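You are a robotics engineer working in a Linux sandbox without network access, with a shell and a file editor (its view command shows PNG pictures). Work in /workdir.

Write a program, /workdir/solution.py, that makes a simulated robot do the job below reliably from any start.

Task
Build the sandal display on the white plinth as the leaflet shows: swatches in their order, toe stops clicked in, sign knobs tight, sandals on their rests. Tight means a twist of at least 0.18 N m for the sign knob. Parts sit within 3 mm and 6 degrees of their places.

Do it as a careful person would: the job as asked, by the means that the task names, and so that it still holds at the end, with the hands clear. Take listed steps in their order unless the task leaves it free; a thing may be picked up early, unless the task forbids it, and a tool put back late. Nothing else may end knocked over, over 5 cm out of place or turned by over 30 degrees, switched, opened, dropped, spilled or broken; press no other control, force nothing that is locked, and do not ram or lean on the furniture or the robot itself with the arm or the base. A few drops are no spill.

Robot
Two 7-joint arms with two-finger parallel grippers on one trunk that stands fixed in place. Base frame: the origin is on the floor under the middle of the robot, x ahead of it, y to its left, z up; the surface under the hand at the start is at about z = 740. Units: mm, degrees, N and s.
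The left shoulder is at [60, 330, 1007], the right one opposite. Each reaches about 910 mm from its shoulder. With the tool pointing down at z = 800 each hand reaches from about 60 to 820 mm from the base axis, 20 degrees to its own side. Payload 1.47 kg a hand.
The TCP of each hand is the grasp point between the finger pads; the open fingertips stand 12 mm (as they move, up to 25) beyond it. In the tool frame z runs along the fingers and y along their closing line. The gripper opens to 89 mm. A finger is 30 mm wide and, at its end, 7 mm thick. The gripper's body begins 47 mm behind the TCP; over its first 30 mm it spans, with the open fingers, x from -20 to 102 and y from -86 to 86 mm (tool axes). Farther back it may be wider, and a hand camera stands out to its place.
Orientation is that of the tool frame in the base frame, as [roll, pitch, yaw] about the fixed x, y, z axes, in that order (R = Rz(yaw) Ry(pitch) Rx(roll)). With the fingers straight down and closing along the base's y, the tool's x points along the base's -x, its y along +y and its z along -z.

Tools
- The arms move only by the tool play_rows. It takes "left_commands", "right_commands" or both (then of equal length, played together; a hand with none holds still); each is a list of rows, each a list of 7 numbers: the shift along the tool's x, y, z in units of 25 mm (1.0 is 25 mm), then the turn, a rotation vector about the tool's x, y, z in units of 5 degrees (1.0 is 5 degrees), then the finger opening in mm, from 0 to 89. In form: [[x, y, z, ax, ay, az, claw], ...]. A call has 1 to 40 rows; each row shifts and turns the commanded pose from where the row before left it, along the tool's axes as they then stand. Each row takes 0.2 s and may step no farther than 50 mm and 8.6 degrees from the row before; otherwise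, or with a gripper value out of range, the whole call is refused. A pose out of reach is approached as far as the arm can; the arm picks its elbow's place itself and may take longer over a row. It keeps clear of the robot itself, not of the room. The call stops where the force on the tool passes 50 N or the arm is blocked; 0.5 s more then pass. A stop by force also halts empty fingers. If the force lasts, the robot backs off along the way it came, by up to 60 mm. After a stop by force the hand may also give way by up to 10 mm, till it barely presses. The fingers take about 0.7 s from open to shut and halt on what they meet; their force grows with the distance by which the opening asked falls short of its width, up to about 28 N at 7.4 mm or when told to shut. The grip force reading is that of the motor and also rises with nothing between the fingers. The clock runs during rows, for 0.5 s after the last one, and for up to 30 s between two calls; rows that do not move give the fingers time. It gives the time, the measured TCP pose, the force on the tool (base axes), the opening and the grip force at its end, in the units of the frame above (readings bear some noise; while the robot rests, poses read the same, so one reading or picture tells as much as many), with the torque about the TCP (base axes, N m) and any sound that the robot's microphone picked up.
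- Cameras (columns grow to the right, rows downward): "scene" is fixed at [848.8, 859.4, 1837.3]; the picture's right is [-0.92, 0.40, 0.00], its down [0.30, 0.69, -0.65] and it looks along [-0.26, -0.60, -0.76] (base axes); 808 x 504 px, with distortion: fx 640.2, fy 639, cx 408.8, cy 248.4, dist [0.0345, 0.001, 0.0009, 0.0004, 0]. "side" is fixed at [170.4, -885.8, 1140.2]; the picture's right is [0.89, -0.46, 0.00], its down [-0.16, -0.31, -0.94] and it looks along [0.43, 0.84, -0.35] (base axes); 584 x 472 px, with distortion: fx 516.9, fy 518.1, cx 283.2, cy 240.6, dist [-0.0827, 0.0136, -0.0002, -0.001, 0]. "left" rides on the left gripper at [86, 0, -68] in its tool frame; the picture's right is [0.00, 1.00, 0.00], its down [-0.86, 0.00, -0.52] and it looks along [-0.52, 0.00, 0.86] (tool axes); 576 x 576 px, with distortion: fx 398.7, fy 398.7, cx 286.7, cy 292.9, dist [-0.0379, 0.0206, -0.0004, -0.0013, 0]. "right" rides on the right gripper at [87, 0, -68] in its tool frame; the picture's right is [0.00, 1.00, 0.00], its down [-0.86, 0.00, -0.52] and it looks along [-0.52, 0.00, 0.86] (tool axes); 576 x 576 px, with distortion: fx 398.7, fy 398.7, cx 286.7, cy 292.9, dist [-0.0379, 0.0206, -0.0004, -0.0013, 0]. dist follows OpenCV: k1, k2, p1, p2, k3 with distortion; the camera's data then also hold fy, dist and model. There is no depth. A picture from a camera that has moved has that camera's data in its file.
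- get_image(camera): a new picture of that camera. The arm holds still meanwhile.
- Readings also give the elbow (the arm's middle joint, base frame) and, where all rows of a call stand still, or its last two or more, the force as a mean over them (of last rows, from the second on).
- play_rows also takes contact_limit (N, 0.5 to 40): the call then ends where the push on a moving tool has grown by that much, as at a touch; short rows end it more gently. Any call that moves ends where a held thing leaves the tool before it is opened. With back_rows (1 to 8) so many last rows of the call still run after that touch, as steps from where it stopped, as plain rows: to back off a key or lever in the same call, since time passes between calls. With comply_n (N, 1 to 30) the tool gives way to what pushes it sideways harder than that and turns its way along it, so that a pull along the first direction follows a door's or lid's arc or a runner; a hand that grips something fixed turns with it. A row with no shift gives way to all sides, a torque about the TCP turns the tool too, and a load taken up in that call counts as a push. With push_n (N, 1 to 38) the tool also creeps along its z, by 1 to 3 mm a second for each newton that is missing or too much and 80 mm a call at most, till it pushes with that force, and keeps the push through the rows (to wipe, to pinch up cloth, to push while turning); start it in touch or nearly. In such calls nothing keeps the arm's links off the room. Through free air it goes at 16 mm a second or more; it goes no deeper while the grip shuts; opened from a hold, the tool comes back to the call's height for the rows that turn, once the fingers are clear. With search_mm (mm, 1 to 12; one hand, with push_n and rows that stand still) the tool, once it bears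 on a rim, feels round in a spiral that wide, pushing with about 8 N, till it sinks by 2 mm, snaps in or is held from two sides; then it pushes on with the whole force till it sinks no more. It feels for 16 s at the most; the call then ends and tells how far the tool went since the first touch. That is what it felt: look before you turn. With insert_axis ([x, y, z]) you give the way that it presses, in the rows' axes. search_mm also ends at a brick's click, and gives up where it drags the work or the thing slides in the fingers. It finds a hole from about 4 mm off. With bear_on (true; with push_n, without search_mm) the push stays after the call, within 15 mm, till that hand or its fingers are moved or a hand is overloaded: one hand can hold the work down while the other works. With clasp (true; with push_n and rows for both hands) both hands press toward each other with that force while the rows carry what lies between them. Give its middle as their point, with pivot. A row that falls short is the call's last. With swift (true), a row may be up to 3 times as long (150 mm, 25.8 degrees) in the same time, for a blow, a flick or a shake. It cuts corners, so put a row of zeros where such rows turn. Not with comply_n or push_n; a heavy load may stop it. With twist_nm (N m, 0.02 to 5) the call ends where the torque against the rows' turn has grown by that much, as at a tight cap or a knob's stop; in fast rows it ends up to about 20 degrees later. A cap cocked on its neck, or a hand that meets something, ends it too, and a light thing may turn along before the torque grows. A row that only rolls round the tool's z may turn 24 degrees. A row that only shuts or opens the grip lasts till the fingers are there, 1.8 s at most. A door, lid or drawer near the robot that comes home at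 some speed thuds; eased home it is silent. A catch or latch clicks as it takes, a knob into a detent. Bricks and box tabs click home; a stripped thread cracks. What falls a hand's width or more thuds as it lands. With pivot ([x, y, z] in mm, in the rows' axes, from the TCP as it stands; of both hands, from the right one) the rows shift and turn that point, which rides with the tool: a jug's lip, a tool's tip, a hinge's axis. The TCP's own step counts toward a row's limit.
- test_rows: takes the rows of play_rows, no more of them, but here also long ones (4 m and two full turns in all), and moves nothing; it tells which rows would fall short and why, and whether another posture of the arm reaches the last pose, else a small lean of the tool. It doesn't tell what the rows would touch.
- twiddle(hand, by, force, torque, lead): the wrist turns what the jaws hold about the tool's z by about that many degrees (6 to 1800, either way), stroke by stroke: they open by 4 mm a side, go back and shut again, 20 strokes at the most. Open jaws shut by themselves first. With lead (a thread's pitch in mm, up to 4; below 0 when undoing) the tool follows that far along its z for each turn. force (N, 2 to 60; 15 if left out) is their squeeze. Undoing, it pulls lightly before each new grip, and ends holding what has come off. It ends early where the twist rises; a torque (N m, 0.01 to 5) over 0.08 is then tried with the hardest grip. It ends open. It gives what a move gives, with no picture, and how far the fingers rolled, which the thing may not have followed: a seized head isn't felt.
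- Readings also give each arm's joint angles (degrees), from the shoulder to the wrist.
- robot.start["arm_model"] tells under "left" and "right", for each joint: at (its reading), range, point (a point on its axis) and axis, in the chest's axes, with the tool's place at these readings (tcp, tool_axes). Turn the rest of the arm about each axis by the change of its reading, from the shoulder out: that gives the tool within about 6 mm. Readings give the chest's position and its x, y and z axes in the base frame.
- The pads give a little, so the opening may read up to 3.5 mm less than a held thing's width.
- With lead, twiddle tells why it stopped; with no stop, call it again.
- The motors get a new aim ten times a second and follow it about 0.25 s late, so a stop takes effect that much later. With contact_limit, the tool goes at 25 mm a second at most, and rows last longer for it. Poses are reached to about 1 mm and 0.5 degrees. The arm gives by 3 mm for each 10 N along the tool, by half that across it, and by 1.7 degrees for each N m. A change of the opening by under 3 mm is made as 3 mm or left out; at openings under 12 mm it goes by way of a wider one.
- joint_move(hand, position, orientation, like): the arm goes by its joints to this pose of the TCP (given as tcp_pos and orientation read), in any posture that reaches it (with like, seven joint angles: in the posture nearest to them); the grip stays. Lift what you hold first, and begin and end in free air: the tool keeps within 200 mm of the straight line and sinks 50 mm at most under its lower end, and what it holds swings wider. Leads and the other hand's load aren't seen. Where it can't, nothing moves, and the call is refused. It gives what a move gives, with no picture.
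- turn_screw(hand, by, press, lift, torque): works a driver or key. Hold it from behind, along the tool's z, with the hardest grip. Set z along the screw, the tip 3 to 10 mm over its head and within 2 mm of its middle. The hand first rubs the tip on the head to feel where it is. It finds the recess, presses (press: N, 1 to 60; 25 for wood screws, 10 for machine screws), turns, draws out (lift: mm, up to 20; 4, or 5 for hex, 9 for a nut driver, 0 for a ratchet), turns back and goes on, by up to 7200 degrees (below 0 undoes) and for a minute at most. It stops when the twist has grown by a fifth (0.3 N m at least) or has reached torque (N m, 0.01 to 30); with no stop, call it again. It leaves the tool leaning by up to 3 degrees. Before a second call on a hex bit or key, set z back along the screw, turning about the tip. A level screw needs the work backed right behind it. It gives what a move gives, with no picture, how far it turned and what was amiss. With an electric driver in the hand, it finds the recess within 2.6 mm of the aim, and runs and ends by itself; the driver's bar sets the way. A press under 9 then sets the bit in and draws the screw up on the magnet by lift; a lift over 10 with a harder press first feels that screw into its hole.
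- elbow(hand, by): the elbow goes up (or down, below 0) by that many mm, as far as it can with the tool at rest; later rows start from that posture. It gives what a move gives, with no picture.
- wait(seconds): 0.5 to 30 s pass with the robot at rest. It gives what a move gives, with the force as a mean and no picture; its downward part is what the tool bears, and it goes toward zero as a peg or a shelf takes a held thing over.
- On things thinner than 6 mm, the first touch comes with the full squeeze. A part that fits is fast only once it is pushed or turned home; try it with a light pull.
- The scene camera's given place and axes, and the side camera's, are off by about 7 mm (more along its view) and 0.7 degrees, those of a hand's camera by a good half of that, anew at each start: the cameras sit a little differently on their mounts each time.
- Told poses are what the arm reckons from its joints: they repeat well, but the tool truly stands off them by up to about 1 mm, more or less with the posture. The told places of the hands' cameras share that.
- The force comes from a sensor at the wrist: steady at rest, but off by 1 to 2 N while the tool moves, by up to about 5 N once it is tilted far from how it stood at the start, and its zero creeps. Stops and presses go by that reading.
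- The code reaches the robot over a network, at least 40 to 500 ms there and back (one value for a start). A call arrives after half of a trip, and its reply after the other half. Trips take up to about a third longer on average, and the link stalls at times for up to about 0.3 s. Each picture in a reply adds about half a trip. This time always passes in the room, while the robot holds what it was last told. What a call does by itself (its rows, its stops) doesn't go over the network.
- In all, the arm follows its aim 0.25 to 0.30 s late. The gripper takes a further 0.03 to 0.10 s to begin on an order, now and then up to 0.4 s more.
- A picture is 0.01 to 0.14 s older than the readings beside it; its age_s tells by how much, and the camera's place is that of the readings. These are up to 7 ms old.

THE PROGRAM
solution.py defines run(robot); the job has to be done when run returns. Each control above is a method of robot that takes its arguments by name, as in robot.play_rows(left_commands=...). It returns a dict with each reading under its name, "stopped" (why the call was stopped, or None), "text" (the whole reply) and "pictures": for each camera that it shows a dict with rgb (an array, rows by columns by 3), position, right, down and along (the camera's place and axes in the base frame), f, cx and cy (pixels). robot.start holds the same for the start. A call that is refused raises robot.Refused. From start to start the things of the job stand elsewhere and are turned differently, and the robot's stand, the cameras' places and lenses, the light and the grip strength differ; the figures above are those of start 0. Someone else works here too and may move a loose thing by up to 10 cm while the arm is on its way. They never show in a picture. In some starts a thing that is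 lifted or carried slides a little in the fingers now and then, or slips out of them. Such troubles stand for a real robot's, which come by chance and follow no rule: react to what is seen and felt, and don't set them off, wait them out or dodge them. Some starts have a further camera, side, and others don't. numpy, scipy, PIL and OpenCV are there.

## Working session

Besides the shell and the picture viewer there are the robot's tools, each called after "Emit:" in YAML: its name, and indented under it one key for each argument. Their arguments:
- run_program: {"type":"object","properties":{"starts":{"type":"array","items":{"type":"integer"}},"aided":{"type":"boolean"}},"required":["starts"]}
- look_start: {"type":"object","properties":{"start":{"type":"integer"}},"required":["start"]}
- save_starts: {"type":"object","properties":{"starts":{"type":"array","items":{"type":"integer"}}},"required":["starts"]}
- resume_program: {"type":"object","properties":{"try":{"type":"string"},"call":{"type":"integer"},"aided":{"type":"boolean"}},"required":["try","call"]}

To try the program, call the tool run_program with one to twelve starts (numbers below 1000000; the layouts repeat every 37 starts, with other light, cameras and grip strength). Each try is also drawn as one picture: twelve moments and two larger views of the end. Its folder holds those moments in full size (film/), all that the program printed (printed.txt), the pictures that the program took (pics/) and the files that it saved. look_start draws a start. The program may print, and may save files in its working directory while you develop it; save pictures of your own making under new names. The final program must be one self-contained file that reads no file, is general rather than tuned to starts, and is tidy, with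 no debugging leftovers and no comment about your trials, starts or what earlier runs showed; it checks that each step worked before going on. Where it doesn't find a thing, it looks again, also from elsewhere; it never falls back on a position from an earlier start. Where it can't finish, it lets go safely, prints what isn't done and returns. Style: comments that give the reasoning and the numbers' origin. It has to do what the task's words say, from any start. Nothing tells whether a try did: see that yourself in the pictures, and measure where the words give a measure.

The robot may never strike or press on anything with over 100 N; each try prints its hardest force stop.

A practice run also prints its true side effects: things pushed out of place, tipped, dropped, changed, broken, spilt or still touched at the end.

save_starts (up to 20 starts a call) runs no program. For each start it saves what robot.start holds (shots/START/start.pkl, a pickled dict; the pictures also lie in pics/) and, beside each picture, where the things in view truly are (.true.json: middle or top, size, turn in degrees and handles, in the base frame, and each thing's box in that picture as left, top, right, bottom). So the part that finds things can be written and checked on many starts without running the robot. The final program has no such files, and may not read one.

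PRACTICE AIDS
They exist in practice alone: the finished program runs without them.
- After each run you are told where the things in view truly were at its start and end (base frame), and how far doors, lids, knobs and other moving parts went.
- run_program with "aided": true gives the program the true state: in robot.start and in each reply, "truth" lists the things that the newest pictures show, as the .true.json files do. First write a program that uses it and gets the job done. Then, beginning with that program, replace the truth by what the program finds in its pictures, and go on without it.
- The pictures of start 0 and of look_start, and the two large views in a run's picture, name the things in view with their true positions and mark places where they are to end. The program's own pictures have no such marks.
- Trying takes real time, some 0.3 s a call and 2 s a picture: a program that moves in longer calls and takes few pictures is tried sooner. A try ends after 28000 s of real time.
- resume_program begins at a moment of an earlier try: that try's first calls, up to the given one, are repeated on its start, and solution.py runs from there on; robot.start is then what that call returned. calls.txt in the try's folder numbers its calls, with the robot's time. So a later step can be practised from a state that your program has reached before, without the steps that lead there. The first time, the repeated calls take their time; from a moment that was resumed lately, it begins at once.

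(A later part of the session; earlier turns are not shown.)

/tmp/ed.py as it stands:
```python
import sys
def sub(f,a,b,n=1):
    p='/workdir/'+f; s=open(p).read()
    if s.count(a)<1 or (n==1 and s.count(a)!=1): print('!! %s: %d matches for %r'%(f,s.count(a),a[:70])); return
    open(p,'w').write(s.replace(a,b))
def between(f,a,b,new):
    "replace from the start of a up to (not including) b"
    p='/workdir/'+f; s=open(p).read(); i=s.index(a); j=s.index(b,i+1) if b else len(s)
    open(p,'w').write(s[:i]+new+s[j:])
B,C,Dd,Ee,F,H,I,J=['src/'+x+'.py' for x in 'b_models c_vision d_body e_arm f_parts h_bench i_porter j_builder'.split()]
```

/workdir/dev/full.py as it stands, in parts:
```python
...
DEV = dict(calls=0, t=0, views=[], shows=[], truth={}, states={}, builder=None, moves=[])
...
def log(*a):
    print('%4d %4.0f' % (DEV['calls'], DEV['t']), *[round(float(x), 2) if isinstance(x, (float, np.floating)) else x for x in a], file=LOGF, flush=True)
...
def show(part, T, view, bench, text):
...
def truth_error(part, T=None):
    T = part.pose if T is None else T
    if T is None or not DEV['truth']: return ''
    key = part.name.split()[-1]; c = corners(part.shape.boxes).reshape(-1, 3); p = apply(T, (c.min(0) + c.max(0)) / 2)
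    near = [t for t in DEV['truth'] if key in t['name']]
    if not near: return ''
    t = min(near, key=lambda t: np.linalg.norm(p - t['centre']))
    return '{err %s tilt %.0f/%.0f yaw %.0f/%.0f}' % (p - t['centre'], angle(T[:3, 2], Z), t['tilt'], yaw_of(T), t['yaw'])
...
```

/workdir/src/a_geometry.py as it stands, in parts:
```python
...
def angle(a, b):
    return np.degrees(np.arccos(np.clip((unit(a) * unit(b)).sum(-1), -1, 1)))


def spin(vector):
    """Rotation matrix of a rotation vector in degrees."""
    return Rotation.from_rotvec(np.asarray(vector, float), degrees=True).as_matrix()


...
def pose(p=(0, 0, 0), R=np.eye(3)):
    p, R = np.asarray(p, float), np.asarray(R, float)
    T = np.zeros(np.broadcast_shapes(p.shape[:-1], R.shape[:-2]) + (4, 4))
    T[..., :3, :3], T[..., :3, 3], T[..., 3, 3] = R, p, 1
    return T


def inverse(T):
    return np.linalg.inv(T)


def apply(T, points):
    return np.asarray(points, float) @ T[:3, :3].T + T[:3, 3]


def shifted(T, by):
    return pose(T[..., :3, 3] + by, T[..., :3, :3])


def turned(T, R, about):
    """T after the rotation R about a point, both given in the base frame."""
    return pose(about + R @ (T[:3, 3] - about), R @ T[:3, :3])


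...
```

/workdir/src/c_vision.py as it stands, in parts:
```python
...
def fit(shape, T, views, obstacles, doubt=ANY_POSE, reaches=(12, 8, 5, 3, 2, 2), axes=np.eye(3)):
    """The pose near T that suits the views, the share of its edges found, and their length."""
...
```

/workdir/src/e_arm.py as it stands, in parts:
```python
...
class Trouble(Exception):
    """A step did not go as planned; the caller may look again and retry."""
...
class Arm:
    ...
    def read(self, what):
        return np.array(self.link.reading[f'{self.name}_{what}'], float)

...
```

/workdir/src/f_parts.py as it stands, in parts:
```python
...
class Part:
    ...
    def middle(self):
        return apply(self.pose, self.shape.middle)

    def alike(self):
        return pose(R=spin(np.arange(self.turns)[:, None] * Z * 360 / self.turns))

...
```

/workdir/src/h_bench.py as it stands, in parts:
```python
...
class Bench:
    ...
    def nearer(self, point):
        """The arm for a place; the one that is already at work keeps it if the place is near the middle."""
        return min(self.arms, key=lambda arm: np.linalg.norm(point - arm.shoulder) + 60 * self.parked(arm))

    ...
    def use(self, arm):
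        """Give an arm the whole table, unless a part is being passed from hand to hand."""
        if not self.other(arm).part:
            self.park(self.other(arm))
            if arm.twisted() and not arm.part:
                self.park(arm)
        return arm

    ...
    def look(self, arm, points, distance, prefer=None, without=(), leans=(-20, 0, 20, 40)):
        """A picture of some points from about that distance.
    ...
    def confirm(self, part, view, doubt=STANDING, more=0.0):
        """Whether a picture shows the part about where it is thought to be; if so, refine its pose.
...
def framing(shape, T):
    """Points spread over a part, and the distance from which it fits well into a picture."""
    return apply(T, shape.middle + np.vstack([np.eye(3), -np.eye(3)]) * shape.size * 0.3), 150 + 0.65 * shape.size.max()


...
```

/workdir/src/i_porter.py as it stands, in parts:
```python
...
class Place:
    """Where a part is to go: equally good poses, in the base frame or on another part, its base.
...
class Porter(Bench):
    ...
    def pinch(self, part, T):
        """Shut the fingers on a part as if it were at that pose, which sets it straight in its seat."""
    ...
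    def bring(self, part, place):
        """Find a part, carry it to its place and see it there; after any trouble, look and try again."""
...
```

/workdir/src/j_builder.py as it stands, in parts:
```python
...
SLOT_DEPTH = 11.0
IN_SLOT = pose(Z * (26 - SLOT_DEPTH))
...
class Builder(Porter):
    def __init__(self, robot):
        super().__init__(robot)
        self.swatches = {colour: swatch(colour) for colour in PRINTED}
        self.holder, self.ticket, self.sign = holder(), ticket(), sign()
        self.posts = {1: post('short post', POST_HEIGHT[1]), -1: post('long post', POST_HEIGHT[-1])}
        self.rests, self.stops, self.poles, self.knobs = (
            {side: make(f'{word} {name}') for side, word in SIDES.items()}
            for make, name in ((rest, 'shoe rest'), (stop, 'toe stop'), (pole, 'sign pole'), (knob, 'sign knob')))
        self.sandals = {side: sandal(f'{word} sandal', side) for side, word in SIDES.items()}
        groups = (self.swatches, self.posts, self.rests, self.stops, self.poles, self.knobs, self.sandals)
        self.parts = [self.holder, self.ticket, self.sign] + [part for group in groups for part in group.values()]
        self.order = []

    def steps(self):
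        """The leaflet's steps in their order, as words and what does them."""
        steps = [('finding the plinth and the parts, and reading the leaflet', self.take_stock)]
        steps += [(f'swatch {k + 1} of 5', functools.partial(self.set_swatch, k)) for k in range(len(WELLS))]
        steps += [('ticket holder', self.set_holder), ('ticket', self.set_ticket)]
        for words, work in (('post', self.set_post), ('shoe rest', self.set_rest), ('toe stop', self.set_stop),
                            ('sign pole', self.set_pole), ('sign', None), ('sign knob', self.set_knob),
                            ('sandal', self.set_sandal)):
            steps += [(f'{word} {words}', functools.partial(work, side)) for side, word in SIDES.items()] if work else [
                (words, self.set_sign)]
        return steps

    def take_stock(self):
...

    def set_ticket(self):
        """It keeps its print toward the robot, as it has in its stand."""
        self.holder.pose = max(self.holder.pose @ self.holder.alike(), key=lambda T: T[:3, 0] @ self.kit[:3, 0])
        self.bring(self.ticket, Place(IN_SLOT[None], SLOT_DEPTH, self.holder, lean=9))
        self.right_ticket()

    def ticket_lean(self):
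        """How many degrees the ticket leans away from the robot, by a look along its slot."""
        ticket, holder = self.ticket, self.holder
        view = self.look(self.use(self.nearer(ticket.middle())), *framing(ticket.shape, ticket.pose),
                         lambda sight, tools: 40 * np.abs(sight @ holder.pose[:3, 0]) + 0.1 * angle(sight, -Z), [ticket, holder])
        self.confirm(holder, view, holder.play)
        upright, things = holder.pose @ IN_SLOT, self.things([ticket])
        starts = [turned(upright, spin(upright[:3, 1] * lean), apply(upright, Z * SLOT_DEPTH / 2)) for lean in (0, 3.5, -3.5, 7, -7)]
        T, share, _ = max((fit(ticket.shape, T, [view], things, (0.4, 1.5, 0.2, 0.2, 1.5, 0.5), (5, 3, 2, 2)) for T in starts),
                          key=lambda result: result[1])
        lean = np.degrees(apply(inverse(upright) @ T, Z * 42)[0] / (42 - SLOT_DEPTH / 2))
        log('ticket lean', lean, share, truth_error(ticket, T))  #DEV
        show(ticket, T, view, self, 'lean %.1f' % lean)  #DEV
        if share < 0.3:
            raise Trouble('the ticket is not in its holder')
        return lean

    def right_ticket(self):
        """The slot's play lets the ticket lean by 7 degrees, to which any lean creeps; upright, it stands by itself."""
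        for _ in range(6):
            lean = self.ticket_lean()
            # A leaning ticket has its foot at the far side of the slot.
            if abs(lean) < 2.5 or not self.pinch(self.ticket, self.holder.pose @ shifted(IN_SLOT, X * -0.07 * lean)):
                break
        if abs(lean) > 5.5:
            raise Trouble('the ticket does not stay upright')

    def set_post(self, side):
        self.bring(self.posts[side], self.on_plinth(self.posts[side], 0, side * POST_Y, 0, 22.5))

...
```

```bash
cd /workdir; cat > /tmp/e.py <<'EOF'
exec(open('/tmp/ed.py').read())
between(J,"    def set_ticket(self):","    def set_post(self, side):",'''    def set_ticket(self):
        """The ticket keeps its print toward the robot, as it has in its stand.

        The slot's play lets it lean by 7 degrees, and any lean creeps that far; upright, it stands by itself."""
        self.holder.pose = max(self.holder.pose @ self.holder.alike(), key=lambda T: T[:3, 0] @ self.kit[:3, 0])
        for _ in range(10):
            self.bring(self.ticket, Place(IN_SLOT[None], SLOT_DEPTH, self.holder, lean=9))
            lean = self.ticket_lean()
            if lean is None:
                self.ticket.sure = False
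            elif abs(lean) < 2.5:
                return
            else:                              # a leaning ticket has its foot at the far side of the slot
                self.pinch(self.ticket, self.holder.pose @ shifted(IN_SLOT, X * -0.07 * lean))
        self.flaws.append('the ticket does not stay upright')

    def ticket_lean(self):
        """How many degrees the ticket leans away from the robot, by a look along its slot; None if it isn't there."""
        ticket, holder = self.ticket, self.holder
        view = self.look(self.use(self.nearer(ticket.middle())), *framing(ticket.shape, ticket.pose),
                         lambda sight, tools: 40 * np.abs(sight @ holder.pose[:3, 0]) + 0.1 * angle(sight, -Z), [ticket, holder])
        self.confirm(holder, view, holder.play)
        upright, things = holder.pose @ IN_SLOT, self.things([ticket])
        starts = [turned(upright, spin(upright[:3, 1] * lean), apply(upright, Z * SLOT_DEPTH / 2)) for lean in (0, 3.5, -3.5, 7, -7)]
        T, share, _ = max((fit(ticket.shape, T, [view], things, (0.4, 1.5, 0.2, 0.2, 1.5, 0.5), (5, 3, 2, 2)) for T in starts),
                          key=lambda result: result[1])
        lean = np.degrees(apply(inverse(upright) @ T, Z * 42)[0] / (42 - SLOT_DEPTH / 2))
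        log('ticket lean', lean, share, truth_error(ticket, T))  #DEV
        show(ticket, T, view, self, 'lean %.1f' % lean)  #DEV
        return lean if share > 0.2 else None   # seen edge on, few of its edges show

''')
sub(J,"""                (words, self.set_sign)]
        return steps
""","""                (words, self.set_sign)]
        return steps + [('seeing that no jolt has tipped the ticket', self.set_ticket)]
""")
sub(J,"        self.order = []\n","        self.order, self.flaws = [], []\n")
EOF
python /tmp/e.py; cat src/h_bench.py
```

```text
# ----------------------------------------------------------------------------------------------
# The bench: what is known to stand where, and how to look at it.
# ----------------------------------------------------------------------------------------------

TABLE_HEIGHT = 740.0                   # as the task states it
WHOLE_TABLE = ((-210, 345), (-600, 500))


class Bench:
    def __init__(self, robot):
        self.link = Link(robot)
        self.arms = self.left, self.right = [Arm(self.link, name, self.surroundings) for name in ('left', 'right')]
        self.plinth, self.fixtures = plinth_shape(), fixture_boxes()
        self.kit = None
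        self.parts = []
        self.dice = np.random.default_rng(0)
        # Till they are seen, the leaflet may be anywhere behind the board, and the parts anywhere on it.
        self.leaflet = box((0, 250), (-280, 390), (-20, 330), pose((220, 0, -20), spin(Y * 30)))
        self.unseen = np.vstack([box((-220, 300), (-500, 500), (-40, 50)),
                                 box((-60, 100), (380, 440), (0, 195)), box((-60, 100), (-440, -380), (0, 195))])

    def other(self, arm):
        return self.right if arm is self.left else self.left

    def nearer(self, point):
        """The arm for a place; the one that is already at work keeps it if the place is near the middle."""
        return min(self.arms, key=lambda arm: np.linalg.norm(point - arm.shoulder) + 60 * self.parked(arm))

    def things(self, without=()):
        """Boxes of all that stands on the table."""
        boxes = [moved(self.fixtures, self.kit)]
        boxes += [part.boxes() for part in self.parts if part.pose is not None and part not in without]
        return np.vstack(boxes)

    def surroundings(self, without=()):
        if self.kit is None:
            return box((200, 1500), (-1500, 1500), (0, TABLE_HEIGHT + 215))
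        # Other people's things begin 80 mm beyond the board's right edge: small cubes, then taller ones.
        zones = np.vstack([self.leaflet, self.unseen, box((105, 290), (-700, -517), (-40, 3)),
                           box((-300, 600), (-1200, -700), (-40, 200))])
        boxes = [self.things(without), moved(zones, self.kit)]
        # A fallen part may stand in a seat again, or lean on something near the place of its fall.
        for part in self.parts:
            boxes += [moved(part.shape.boxes, T) for T in part.seats]
            if part.seats and part.pose is None:
                half, foot = 0.6 * part.shape.size.max(), (*part.lost_at[:2], self.kit[2, 3])
                boxes.append(box((-half, half), (-half, half), (-40, half), pose(foot)))
        return np.vstack(boxes)

    def obstacles(self, arm, without=()):
        return np.vstack([self.surroundings(without), grown(self.other(arm).own_boxes(), 10)])

    def way_to(self, arm, T, opening=None, tries=0):
        start, obstacles, hand = arm.stance(), self.obstacles(arm), arm.hand()
        for goal in arm.stances(T):
            ends = start, goal, hand, hand if opening is None else hand_boxes(opening), obstacles
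            way = arm.route(*ends) or arm.detour(*ends, tries)
            if way and arm.reaches(way):
                return way
        return None

    def go(self, arm, T, opening=None):
        way = self.way_to(arm, T, opening, 1000)
        if not way:
            self.unwind(arm)
            way = self.way_to(arm, T, opening, 2000)
        if not way:
            raise Trouble(f'the {arm.name} arm finds no free way')
        arm.follow(way, opening)

    def unwind(self, arm):
        """To an easy posture, high over the arm's own side, from which most ways are open."""
        here, way = arm.stance(), None
        for out, up in ((430, 60), (380, 130), (480, 0)):
            place = arm.shoulder + out * unit((here.p - arm.shoulder) * (1, 1, 0)) + Z * up
            heading = arm.bearing(place) + np.clip(here.heading - arm.bearing(here.p), -90, 90)
            way = way or self.way_to(arm, pose(place, tool_axes(heading)), tries=600)
        if way:
            arm.follow(way)
        if not way or arm.twisted():
            arm.untwist(self.obstacles(arm))

    def berth_of(self, arm):
        """Out to its own side and high up, where the other arm has the whole plinth."""
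        return arm.shoulder + (250, arm.side * 260, 90)

    def parked(self, arm):
        return np.linalg.norm(arm.tool()[:3, 3] - self.berth_of(arm)) < 30

    def park(self, arm):
        place = self.berth_of(arm)
        for _ in range(3):
            here = arm.stance()
            roll = np.clip(here.heading - arm.bearing(here.p), -120, 120)
            for turn in (roll, 0, -roll):
                way = not self.parked(arm) and self.way_to(arm, pose(place, tool_axes(arm.bearing(place) + turn)))
                if way:
                    arm.follow(way)
            if self.parked(arm):
                if arm.twisted():
                    arm.untwist(self.obstacles(arm))
                return
            self.unwind(arm)
        raise Trouble(f'the {arm.name} arm finds no way aside')

    def use(self, arm):
        """Give an arm the whole table, unless a part is being passed from hand to hand."""
        if not self.other(arm).part:
            self.park(self.other(arm))
            if arm.twisted() and not arm.part:
                self.park(arm)
        return arm

    def discounted(self, views, without=()):
        """The views, made to pass over the edges of all that is known."""
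        things = [(part.shape, part.pose) for part in self.parts if part.pose is not None and part not in without]
        known = [moved(boxes, self.kit) for boxes in (self.fixtures[1:], TABLE_TOP, self.leaflet)]
        return [view.discounted(things, *known) for view in views]

    def snap(self, arm):
        view = arm.view()
        view.others = self.other(arm).own_boxes()
        keep(view, arm, self)  #DEV
        return view

    def look(self, arm, points, distance, prefer=None, without=(), leans=(-20, 0, 20, 40)):
        """A picture of some points from about that distance.

        prefer(sight, tools) gives further costs, in seconds, for the lines of sight on offer."""
        points = np.atleast_2d(points)
        middle = (points.min(0) + points.max(0)) / 2
        rolls, leans, scales = np.reshape(np.meshgrid(np.arange(-165, 166, 22), leans, (1, 1.25, 1.6, 2)), (3, -1))
        axes = tool_axes(arm.bearing(middle) + rolls, leans)
        sight = axes @ CAMERA[:3, 2]
        tools = pose(middle - sight * (distance * scales)[:, None] - axes @ CAMERA[:3, 3], axes)
        gaps, strain = arm.room(tools, hand_boxes(WIDE_OPEN), self.obstacles(arm))
        cost = 4 * strain + 12 * (scales - 1) + np.where(gaps < 13, np.inf, 0)
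        cost += prefer(sight, tools) if prefer else 0
        here, things = arm.stance(), self.other(arm).own_boxes()
        if self.kit is not None:
            things = np.vstack([things, grown(self.things(without), -1)])
        for k in np.nonzero(np.isfinite(cost))[0]:
            eye = apply(tools[k], CAMERA[:3, 3])
            cost[k] += 25 * np.mean(ray_lengths(eye, points - eye, things) < 1)
            cost[k] += 0.6 * here.seconds_to(Stance.near(tools[k], arm.bearing(middle) + rolls[k]))
        for attempt in range(16):
            k = cost.argmin()
            way = np.isfinite(cost[k]) and self.way_to(arm, tools[k], WIDE_OPEN)
            if way:
                arm.follow(way, WIDE_OPEN)
                return self.snap(arm)
            cost += 6 * (np.linalg.norm(spin_of(axes[k].T @ axes), axis=1) < 30)
            cost[k] = np.inf
            if attempt == 7:
                self.unwind(arm)
        raise Trouble(f'the {arm.name} arm finds no place to look from')

    def find_kit(self):
        """Find the plinth, learn from it how the hands' cameras truly sit, and survey the board."""
        height = TABLE_HEIGHT - TABLE_Z
        first = [View(self.link.robot.start['pictures'][arm.name], arm.told(), arm.width(), arm.seat)
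                 for arm in self.arms]
        kit = find_plinth(self.plinth, first, height)
        for arm, x in ((self.left, 500), (self.right, 500), (self.left, 650), (self.right, 400)):
            if kit is None:
                first.append(self.look(self.use(arm), (x, 60 * arm.side, height), 480, leans=(10, 25, 40)))
                kit = find_plinth(self.plinth, first[::-1], height)
        if kit is None:
            raise Trouble('the plinth was not found')
        self.kit, views, touches = kit, [], []
        for arm in self.arms:
            self.use(arm)
            rolls = np.array([-140, -70, 0, 70, 140])
            if arm.stance().heading > arm.bearing(kit[:3, 3]):
                rolls = rolls[::-1]
            own = [self.look_at_plinth(arm, (0, 0, 0), 330, *turn) for turn in zip(rolls, (10, 45, -5, 40, 15))]
            arm.seat.white = white_of(own, self.kit)
            self.kit, found = calibrate(self.plinth, self.kit, own, self.fixtures, False)
            if np.median(found) < 0.4:
                raise Trouble(f'the {arm.name} camera does not show the plinth well enough')
            touches.append(self.touch_plinth(arm))
            # Pictures from as close as at work tell a camera's shift from its turn.
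            own += [self.look_at_plinth(arm, (x, 110 * arm.side, 0), 190, roll, 10) for x, roll in ((110, 60), (-100, -60))]
            views += self.survey(arm) + own
        self.kit[2, 3] = np.mean(touches)
        for arm, touch in zip(self.arms, touches):
            arm.seat.offset[2] = self.kit[2, 3] - touch
        for view in views:
            view.update()
        # The survey sees the plinth from far aside, which tells its turn from that of the cameras.
        for _ in range(2):
            self.kit = calibrate(self.plinth, self.kit, views, self.fixtures, True)[0]
        log('kit', self.kit[:3, 3], round(yaw_of(self.kit), 2), touches, [arm.seat.offset for arm in self.arms])  #DEV
        return views

    def look_at_plinth(self, arm, spot, distance, roll, lean):
        point = apply(self.kit, spot)
        wanted = tool_axes(arm.bearing(point) + roll, lean)
        return self.look(arm, point, distance, leans=(-5, 10, 25, 45), prefer=lambda sight, tools: (
            np.linalg.norm(spin_of(wanted.T @ tools[:, :3, :3]), axis=1)))

    def touch_plinth(self, arm):
        """The height of the plinth's top as this arm reckons it, by a light touch of the fingertips."""
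        spot, opening = apply(self.kit, (-70, 0, 0)), 40.0
        here = arm.stance()
        heading = arm.bearing(spot) + np.clip(here.heading - arm.bearing(here.p), -120, 120)
        self.go(arm, pose(spot + Z * 110, tool_axes(heading)), opening)
        arm.straight_to(pose(spot + Z * (fingertip(opening) + 10), tool_axes(heading)))
        if not arm.shift(Z * -22, mm=1.5, contact_limit=3)['stopped']:
            raise Trouble('the plinth is not where it was seen')
        height = arm.told()[2, 3] - fingertip(arm.width())
        arm.shift(Z * 100)
        return height

    def survey(self, arm):
        """Four pictures of the arm's half of the board, each slanted another way."""
        views = []
        for x, y, slant in ((-130, 370, (0.15, -0.1)), (-40, 330, (-0.3, 0.35)), (70, 340, (0.35, 0.3)), (170, 330, (0, -0.1))):
            wanted = unit((slant[0], slant[1] * arm.side, -1))
            views.append(self.look(arm, apply(self.kit, (x, y * arm.side, BOARD_Z)), 400, leans=(0, 15, 30, 45),
                                   prefer=lambda sight, tools: 0.4 * angle(sight, wanted)))
        return views

    def read_leaflet(self):
        """Find where the leaflet stands, and read the swatches' order, far to near, from its plan."""
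        shape, views = leaflet_shape(), []

        def facing(sight, tools):
            return 0.5 * angle(sight, (0.8, 0, -0.6))

        def best(poses, doubt, reaches):
            return max((fit(shape, T, views, (), doubt, reaches) for T in poses), key=lambda result: result[1])

        for arm, y in ((self.right, 0), (self.left, 60), (self.right, -80)):
            views.append(self.look(self.use(arm), apply(self.kit, (300, y, 70)), 400, facing, leans=(-40, -25, -10)))
            # Its long lines tell distance and turn wherever it stands sideways; that is scanned next.
            T = best([self.kit @ pose((x, 0, TABLE_Z + 3), spin(Z * yaw)) for x in range(205, 311, 15)
                      for yaw in range(-12, 13, 4)], ON_SURFACE, (12, 7, 3))[0]
            T = best([T @ pose(Y * aside) for aside in range(-240, 241, 6)], ON_SURFACE, (5, 3))[0]
            T, share, _ = best([T], (9, 9, 2, 1, 2, 5), (6, 4, 3, 2, 2))
            log('leaflet', (inverse(self.kit) @ T)[:3, 3], yaw_of(T), share)  #DEV
            if share > 0.5:
                self.leaflet = grown(moved(shape.boxes, inverse(self.kit) @ T), 5)
                view = self.look(arm, apply(T, on_leaflet(0.77, 0.15)), 200, facing, leans=(-40, -25, -10, 5))
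                order = swatch_order(view, fit(shape, T, [view], (), (2, 2, 1, 0.3, 0.3, 0.3), (6, 4, 3, 2, 2))[0])
                if order:
                    return order
        raise Trouble('the leaflet could not be read')

    def spot(self, parts, views):
        """Give those of the parts a pose that the views show at a place not taken by another."""
        offers, things = [], self.things()
        for shape in {part.shape for part in parts}:
            alike = [part for part in parts if part.shape is shape]
            count = 8 if alike[0].colour == 'black' else 2 + len(alike)
            offers += [(share, T, shape) for share, T in sightings(alike[0], views, self.kit, things, WHOLE_TABLE, count)]
        for share, T, shape in sorted(offers, key=lambda offer: -offer[0]):
            waiting = [part for part in parts if part.shape is shape and part.pose is None]
            if waiting and share > 0.3 and self.vacant(shape, T):
                waiting[0].pose, waiting[0].sure = T, False
                log('spot', waiting[0].name, share, self.where(waiting[0]))  #DEV

    def where(self, part):  #DEV
        return apply(inverse(self.kit), part.middle()).round(1), round(part.tilt(), 1), round(yaw_of(part.pose), 1), truth_error(part)  #DEV

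    def vacant(self, shape, T):
        others = [part.boxes() for part in self.parts if part.pose is not None]
        return not others or clearance(grown(moved(shape.boxes, T), -5)[None], np.vstack(others))[0] > 0

    def searches(self, part):
        """Ever wider searches, as pictures and the area to scan: round the place of loss, then the whole table."""
        if part.lost_at is not None:
            x, y, _ = apply(inverse(self.kit), part.lost_at)
            point, views = apply(self.kit, (x, y, BOARD_Z)), []
            for distance in (380, 300):
                for _ in range(3):
                    views.append(self.look(self.use(self.nearer(point)), point, distance, from_new_side(views, 40),
                                           leans=(-15, 0, 15, 30, 45)))
                yield views, ((x - 240, x + 240), (y - 240, y + 240))
        for arm in sorted(self.arms, key=self.parked):
            for y in (330, 90):
                views = []
                for x in (-110, 190, -50, 130, 40):
                    views.append(self.look(self.use(arm), apply(self.kit, (x, y * arm.side, BOARD_Z)), 400,
                                           from_new_side(views, 35), leans=(-15, 0, 15, 30, 45)))
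                yield views, (WHOLE_TABLE[0], (y * arm.side - 260, y * arm.side + 260))

    def confirm(self, part, view, doubt=STANDING, more=0.0):
        """Whether a picture shows the part about where it is thought to be; if so, refine its pose.

        One picture tells little along its line of sight, so the part's height is mostly kept."""
        T, share, length = fit(part.shape, part.pose, [view], self.things([part]), doubt, (12, 8, 5, 3, 2, 2))
        log('confirm', part.name, share, length, (T - part.pose)[:3, 3], spin_of(T[:3, :3] @ part.pose[:3, :3].T))  #DEV
        show(part, T, view, self, 'confirm %.2f' % share)  #DEV
        if share < part.proof + more or length < 60:
            return False
        part.pose = T
        return True

    def close_look(self, part, views):
        arm = self.use(self.nearer(part.middle()))
        views.append(self.look(arm, *framing(part.shape, part.pose), from_new_side(views, 45), [part]))

    def examine(self, part):
        """Close pictures from several sides tell the part's pose, and that it is this part.

        The dark parts are told apart here: a place that shows another one is handed over to it."""
        views, x, y = [], *apply(inverse(self.kit), part.middle())[:2]
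        reach = 45 + part.shape.size.max() / 2
        area = ((x - reach, x + reach), (y - reach, y + reach))
        rivals = {other.shape: other for other in self.parts if other.colour == part.colour == 'black' and not other.sure}
        self.close_look(part, views)
        for _ in range(4):
            self.close_look(part, views)
            near = [other for other in self.parts if other.pose is not None and other.colour == part.colour == 'black'
                    and np.linalg.norm(other.middle() - part.middle()) < 20]
            things = self.things(near + [part])
            if not part.colour and part.tilt() > 10:           # or the edge of a rack might pass for it
                views = self.discounted(views, [part])
            T, share, length = fit(part.shape, part.pose, views, things, (8, 8, 3, 6, 6, 8))
            offers = [(share * min(1.0, length / 200) + 0.02, T, part)]
            if part.colour and (share < 0.5 or not part.sure):
                for kind in {**rivals, part.shape: part}.values():
                    offers += [(share, T, kind) for share, T in sightings(kind, views, self.kit, things, area, 2)
                               if np.linalg.norm(apply(T, kind.shape.middle) - part.middle()) < 30]
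            share, T, kind = max(offers, key=lambda offer: offer[0])
            log('examine', part.name, [(k.name, round(s, 2), round(angle(P[:3, 2], Z))) for s, P, k in offers])  #DEV
            for view in views[-2:]: show(kind, T, view, self, 'examine %.2f' % share)  #DEV
            if share < kind.proof:
                if len(views) < 3:
                    continue
                return False
            if kind is not part:
                self.hand_over(kind.shape, T)
                return False
            if part.sure or not part.doubles:
                break
            poses = [T] + [T @ double for double in part.doubles]
            # Parts come upright unless they have toppled, so that pose needs less proof.
            scores = [part.evidence(P, views, things) + 25 * (P[2, 2] > 0.8) for P in poses]
            part.pose = T = fit(part.shape, poses[np.argmax(scores)], views, things, reaches=(4, 3, 2, 2))[0]
            log('doubles', np.round(scores))  #DEV
            if np.diff(np.sort(scores))[-1] > 22:
                break
        # Pictures tell heights least well: a part that seems to reach just into the floor stands on it.
        x, y, z = apply(inverse(self.kit) @ T, part.shape.vertices).T
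        under = (floor_height(x, y) - z).max()
        part.pose, part.sure, part.seats = levelled(shifted(T, Z * under * (0 < under < 2.5)), part), True, []
        log('located', part.name, self.where(part))  #DEV
        return True

    def hand_over(self, shape, T):
        """One of the parts of this shape that has not been seen from close by is at T."""
        unsure = [part for part in self.parts if part.shape is shape and not part.sure]
        if unsure:
            part = min(unsure, key=lambda p: 0 if p.pose is None else np.linalg.norm((p.pose - T)[:3, 3]))
            part.pose = T

    def locate(self, part):
        """Make sure where a part is: by a close look where it is thought to be, or else at what a search turns up."""
        if part.pose is not None:
            if self.examine(part):
                return
            part.lose(part.middle(), [part.pose] * bool(part.tilt() < 10 and not part.stands))
        for views, area in self.searches(part):
            things, count = self.things(), 6 if part.colour == 'black' else 3
            offers = sightings(part, self.discounted(views), self.kit, things, area, count, fallen=True)
            offers += [fit(part.shape, seat, views, things, 2 * STANDING)[1::-1] for seat in part.seats]
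            offers.sort(key=lambda offer: -offer[0])
            log('search', part.name, [(round(share, 2), apply(inverse(self.kit) @ T, part.shape.middle).round()) for share, T in offers[:4]])  #DEV
            tried = []
            for share, T in offers:
                point = apply(T, part.shape.middle)
                new = all(np.linalg.norm(point - other) > part.shape.size.max() / 2 for other in tried)
                if new and len(tried) < 3 and share > 0.27 and self.vacant(part.shape, T):
                    tried.append(point)
                    part.pose = T
                    if self.examine(part):
                        return
                    part.pose = None
        raise Lost(f'the {part.name} was not found')

    def check_plinth(self):
        """The board is loose. If it has been pushed, all that stands on it has gone along; returns that motion."""
        views, arm = [], self.use(min(self.arms, key=self.parked))
        for _ in range(2):
            views.append(self.look(arm, self.kit[:3, 3], 380, from_new_side(views, 40), leans=(0, 15, 30, 45)))
        things = self.things()[3:]
        starts = [self.kit] + [T for T in [find_plinth(self.plinth, views, self.kit[2, 3])] if T is not None]
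        T, share, _ = max((fit(self.plinth, T, views, things, ON_SURFACE, (16, 10, 5, 3, 2, 2)) for T in starts),
                          key=lambda result: result[1])
        motion = T @ inverse(self.kit)
        log('plinth', round(share, 2), (T - self.kit)[:3, 3], round(yaw_of(motion), 2))  #DEV
        if share > max(0.3, 0.08 + fit(self.plinth, self.kit, views, things, (0.1,) * 6, (2,))[1]) and (
                np.linalg.norm((T - self.kit)[:3, 3]) > 1.5 or abs(yaw_of(motion)) > 0.5):
            for part in self.parts:
                if part.pose is not None and floor_height(*apply(inverse(self.kit), part.middle())[:2]) > TABLE_Z:
                    part.pose = motion @ part.pose
                part.seats = [motion @ seat for seat in part.seats]
            self.leaflet, self.kit = moved(self.leaflet, inverse(T) @ self.kit), T
            return motion
        return np.eye(4)


def swatch_order(view, leaflet):
    """The colours of the five dots in the leaflet's plan, or None if they are not clear.

    Only the dots' differences from their mean count, so cast, exposure and blur drop out."""
    dots = apply(leaflet, on_leaflet(0.7225, np.linspace(0.1937, 0.0567, 5)))
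    seen, known = (np.log(rgb + 6) - np.log(rgb + 6).mean(0) for rgb in (
        view.sample(view.picture(), view.project(dots)[None])[0], np.array(list(PRINTED.values()), float)))
    order = linear_sum_assignment(-seen @ known.T)[1]
    likeness = np.corrcoef(seen.ravel(), known[order].ravel())[0, 1]
    log('order', order, likeness)  #DEV
    return [list(PRINTED)[k] for k in order] if likeness > 0.85 and view.shows(dots).all() else None


def framing(shape, T):
    """Points spread over a part, and the distance from which it fits well into a picture."""
    return apply(T, shape.middle + np.vstack([np.eye(3), -np.eye(3)]) * shape.size * 0.3), 150 + 0.65 * shape.size.max()


def from_new_side(views, degrees):
    """A preference for lines of sight that are steep, yet that far from all earlier ones."""
    def prefer(sight, tools):
        short = sum(np.maximum(degrees - angle(sight, view.camera[:3, 2]), 0) for view in views)
        return 0.4 * short + 0.08 * np.maximum(angle(sight, -Z) - (35 if views else 0), 0)
    return prefer


def levelled(T, part):
    """A round part that lies or leans, turned about its own axis so that its y is level."""
    if part.turns < 24 or angle(T[:3, 2], Z) < 4:
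        return T
    return T @ pose(R=spin(Z * np.degrees(np.arctan2(T[2, 1], T[2, 0]))))
```

```bash
cd /workdir; cat > /tmp/e.py <<'EOF'
exec(open('/tmp/ed.py').read())
sub(J,"        self.flaws.append('the ticket does not stay upright')\n","        raise Trouble('the ticket does not stay upright')\n")
sub(J,"        self.order, self.flaws = [], []\n","        self.order = []\n")
EOF
python /tmp/e.py; cat dev/mock.py; cat dev/mockall.sh
```

```text
"kinematic mock: runs the planner over the saved layouts without the simulator"
exec(open('/workdir/dev/lib.py').read())
import time,traceback
VERB=os.environ.get('V')
def log(*a):
    if VERB or (a[0] in ('TROUBLE','stroke','  click poses') and 'NOMAIN' not in globals()): print('   ',*a)
class Refused(Exception): pass
class Fake:
    Refused=Refused
    def __init__(s,n):
        s.start=pickle.load(open(f'/workdir/shots/{n}/start.pkl','rb')); s.r=dict(s.start); s.t=0; s.calls=0
    def setup(s,b): s.arms={a.name:a for a in b.arms}; s.T={a.name:a.told() for a in b.arms}; s.b=b
    def walk(s,h,rows):
        T=s.T[h]; out=[]
        for r in rows:
            T=T@pose(np.array(r[:3])*25,spin(np.array(r[3:6])*5)); out.append(T)
        return np.array(out)
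    def test_rows(s,**k):
        (key,rows),=k.items(); h=key.split('_')[0]; s.calls+=1
        if len(rows)>40: raise Refused('long')
        P=Posture(s.arms[h].shoulder,s.walk(h,rows))
        return dict(text='ok' if np.isfinite(P.strain()).all() else 'fall short')
    def play_rows(s,**k):
        s.calls+=1; n=0; s.r['text']=''; s.r['stopped']=None
        if len([h for h in s.T if h+'_commands' in k])==2:
            assert len(k['left_commands'])==len(k['right_commands']); s.r['text']='heard: snap'
        for h in s.T:
            rows=k.get(h+'_commands')
            if rows is None: continue
            R=np.array(rows); f=3 if k.get('swift') else 1
            assert 1<=len(rows)<=40 and np.linalg.norm(R[:,:3],axis=1).max()<=2*f and np.linalg.norm(R[:,3:6],axis=1).max()<=1.72*f,(R,)
            T=s.T[h]=s.walk(h,rows)[-1]; a=s.arms[h]; P=Posture(a.shoulder,T[None]); n=len(rows)
            j=list(s.r[h+'_joint angles']); j[6]=P.roll[0]*a.roll_sign
            s.r.update({h+'_tcp_pos':T[:3,3].tolist(),h+'_orientation':Rotation.from_matrix(T[:3,:3]).as_euler('xyz',degrees=True).tolist(),h+'_joint angles':j,h+'_elbow':P.elbow[0].tolist(),h+'_gripper_width':rows[-1][6] or (a.span if a.part else 27 if s.knob else 0)})
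        s.t+=0.2*n+0.8; s.r['t']=s.t; return dict(s.r)
    def elbow(s,**k): return dict(s.r)
    knob=False
Arm.holds=lambda s:True
Bench.snap=lambda s,a:type('V',(),dict(others=np.zeros((0,5,3)),tool=a.tool(),camera=a.tool()@CAMERA))()
Bench.confirm=lambda s,*a,**k:True
Bench.check_plinth=lambda s:np.eye(4)
Porter.toe_height=lambda s,*a:0
Arm.play_clear=Arm.play
Porter.check_hold=lambda s,*a:True
def _loc(s,p): v=[]; s.close_look(p,v); s.close_look(p,v); p.sure=True
Bench.locate=_loc
def _t(s,p):
    a,T,st=s.stroke_for(p); p.pose=shifted(p.pose,Z*-6)
Builder.tighten=_t
def layout(n,f,b):
    T={}
    for x in glob.glob(f'/workdir/shots/{n}/pics/*.true.json'):
        for t in json.load(open(x))['things']: T[(t['name'],tuple(t['centre']))]=t
    T=list(T.values()); sp=[t for t in T if t['name']=='sign pole' and t['centre'][1]>0][0]
    b.kit=pose((sp['centre'][0]-75,sp['centre'][1]-410,765)); b.unseen=b.unseen[:0]; b.order=list(PRINTED)
    b.leaflet=grown(moved(leaflet_shape().boxes,pose((240,48,-25))),5)
    b.ticket.pose=b.kit@pose((-143.3,407,-13),spin(Y*3))
    for side in SIDES:
        b.posts[side].pose=b.kit@pose((20,side*RACK_Y,-14)); b.poles[side].pose=b.kit@pose((75,side*RACK_Y,-14)); b.stops[side].pose=b.kit@pose((-35,side*RACK_Y,6))
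        b.rests[side].pose=b.kit@pose((-9.5,side*325,-3.4),spin(Y*-3)); b.knobs[side].pose=b.kit@pose((-190,side*350,-25))
    for p in b.parts: p.sure=p.pose is not None
    def put(p,t,yaw,tilt=np.eye(3)): p.pose=levelled(pose(t['centre'],tilt@spin(Z*yaw))@pose(-p.shape.middle),p)
    for t in T:
        k=apply(inverse(b.kit),t['centre']); out=X*np.sign(k[0]) if abs(k[0]-10)-179>abs(k[1])-439 else Y*np.sign(k[1])
        if 'swatch' in t['name']:
            p=b.swatches[t['name'].split()[0]]; put(p,t,0,spin(np.cross(Z,out)*t['tilt']))
            low=apply(p.pose,p.shape.vertices)[:,2].min(); p.pose[2,3]+=max(0,740-low)
        if 'holder' in t['name']:
            b.holder.pose=pose(t['centre'],spin(Z*(t['yaw']+90))@spin(Y*t['tilt']))@pose(-b.holder.shape.middle)
        if 'sandal' in t['name']: put(b.sandals[int(np.sign(k[1]))],t,t['yaw']+180)
        if t['name']=='display sign': b.sign.pose=pose(t['centre'],spin(Z*(t['yaw']+90))@spin(Y*t['tilt']))@pose(-b.sign.shape.middle)
    for k,p in enumerate(b.parts):
        if p.pose is None: print('   unseen',p.name); p.pose=b.kit@pose((120+3*k,-200-9*k,-16))
for n in map(int,sys.argv[1:] if 'NOMAIN' not in globals() else []):
    f=Fake(n); b=Builder(f); f.setup(b); layout(n,f,b); t0=time.time(); picks=[]
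    pk=b.pick
    def pick(e): picks.append(e.part.name.split()[-2][:2]+e.part.name.split()[-1][:2]+e.arm.name[0].upper() if ' ' in e.part.name else e.part.name[:3]); pk(e)
    b.pick=pick
    for words,work in b.steps()[1:]:
        try: work()
        except Trouble as e: print('   FAILED',words,e)
    print(n,b.kit[:2,3],'cpu %.0f t %.0f calls %d'%(time.time()-t0,f.t,f.calls),len(picks),' '.join(picks),flush=True)
cd /workdir; export OMP_NUM_THREADS=1; (python dev/mock.py $(seq 0 17) > /tmp/m1.txt 2>&1 &  python dev/mock.py $(seq 18 36) > /tmp/m2.txt 2>&1; wait); cat /tmp/m1.txt /tmp/m2.txt | grep -v "TROUBLE\|stroke" | cut -c1-${1:-200} | tail -90; grep -h stroke /tmp/m?.txt | awk '{print $3}' | sort | uniq -c
```

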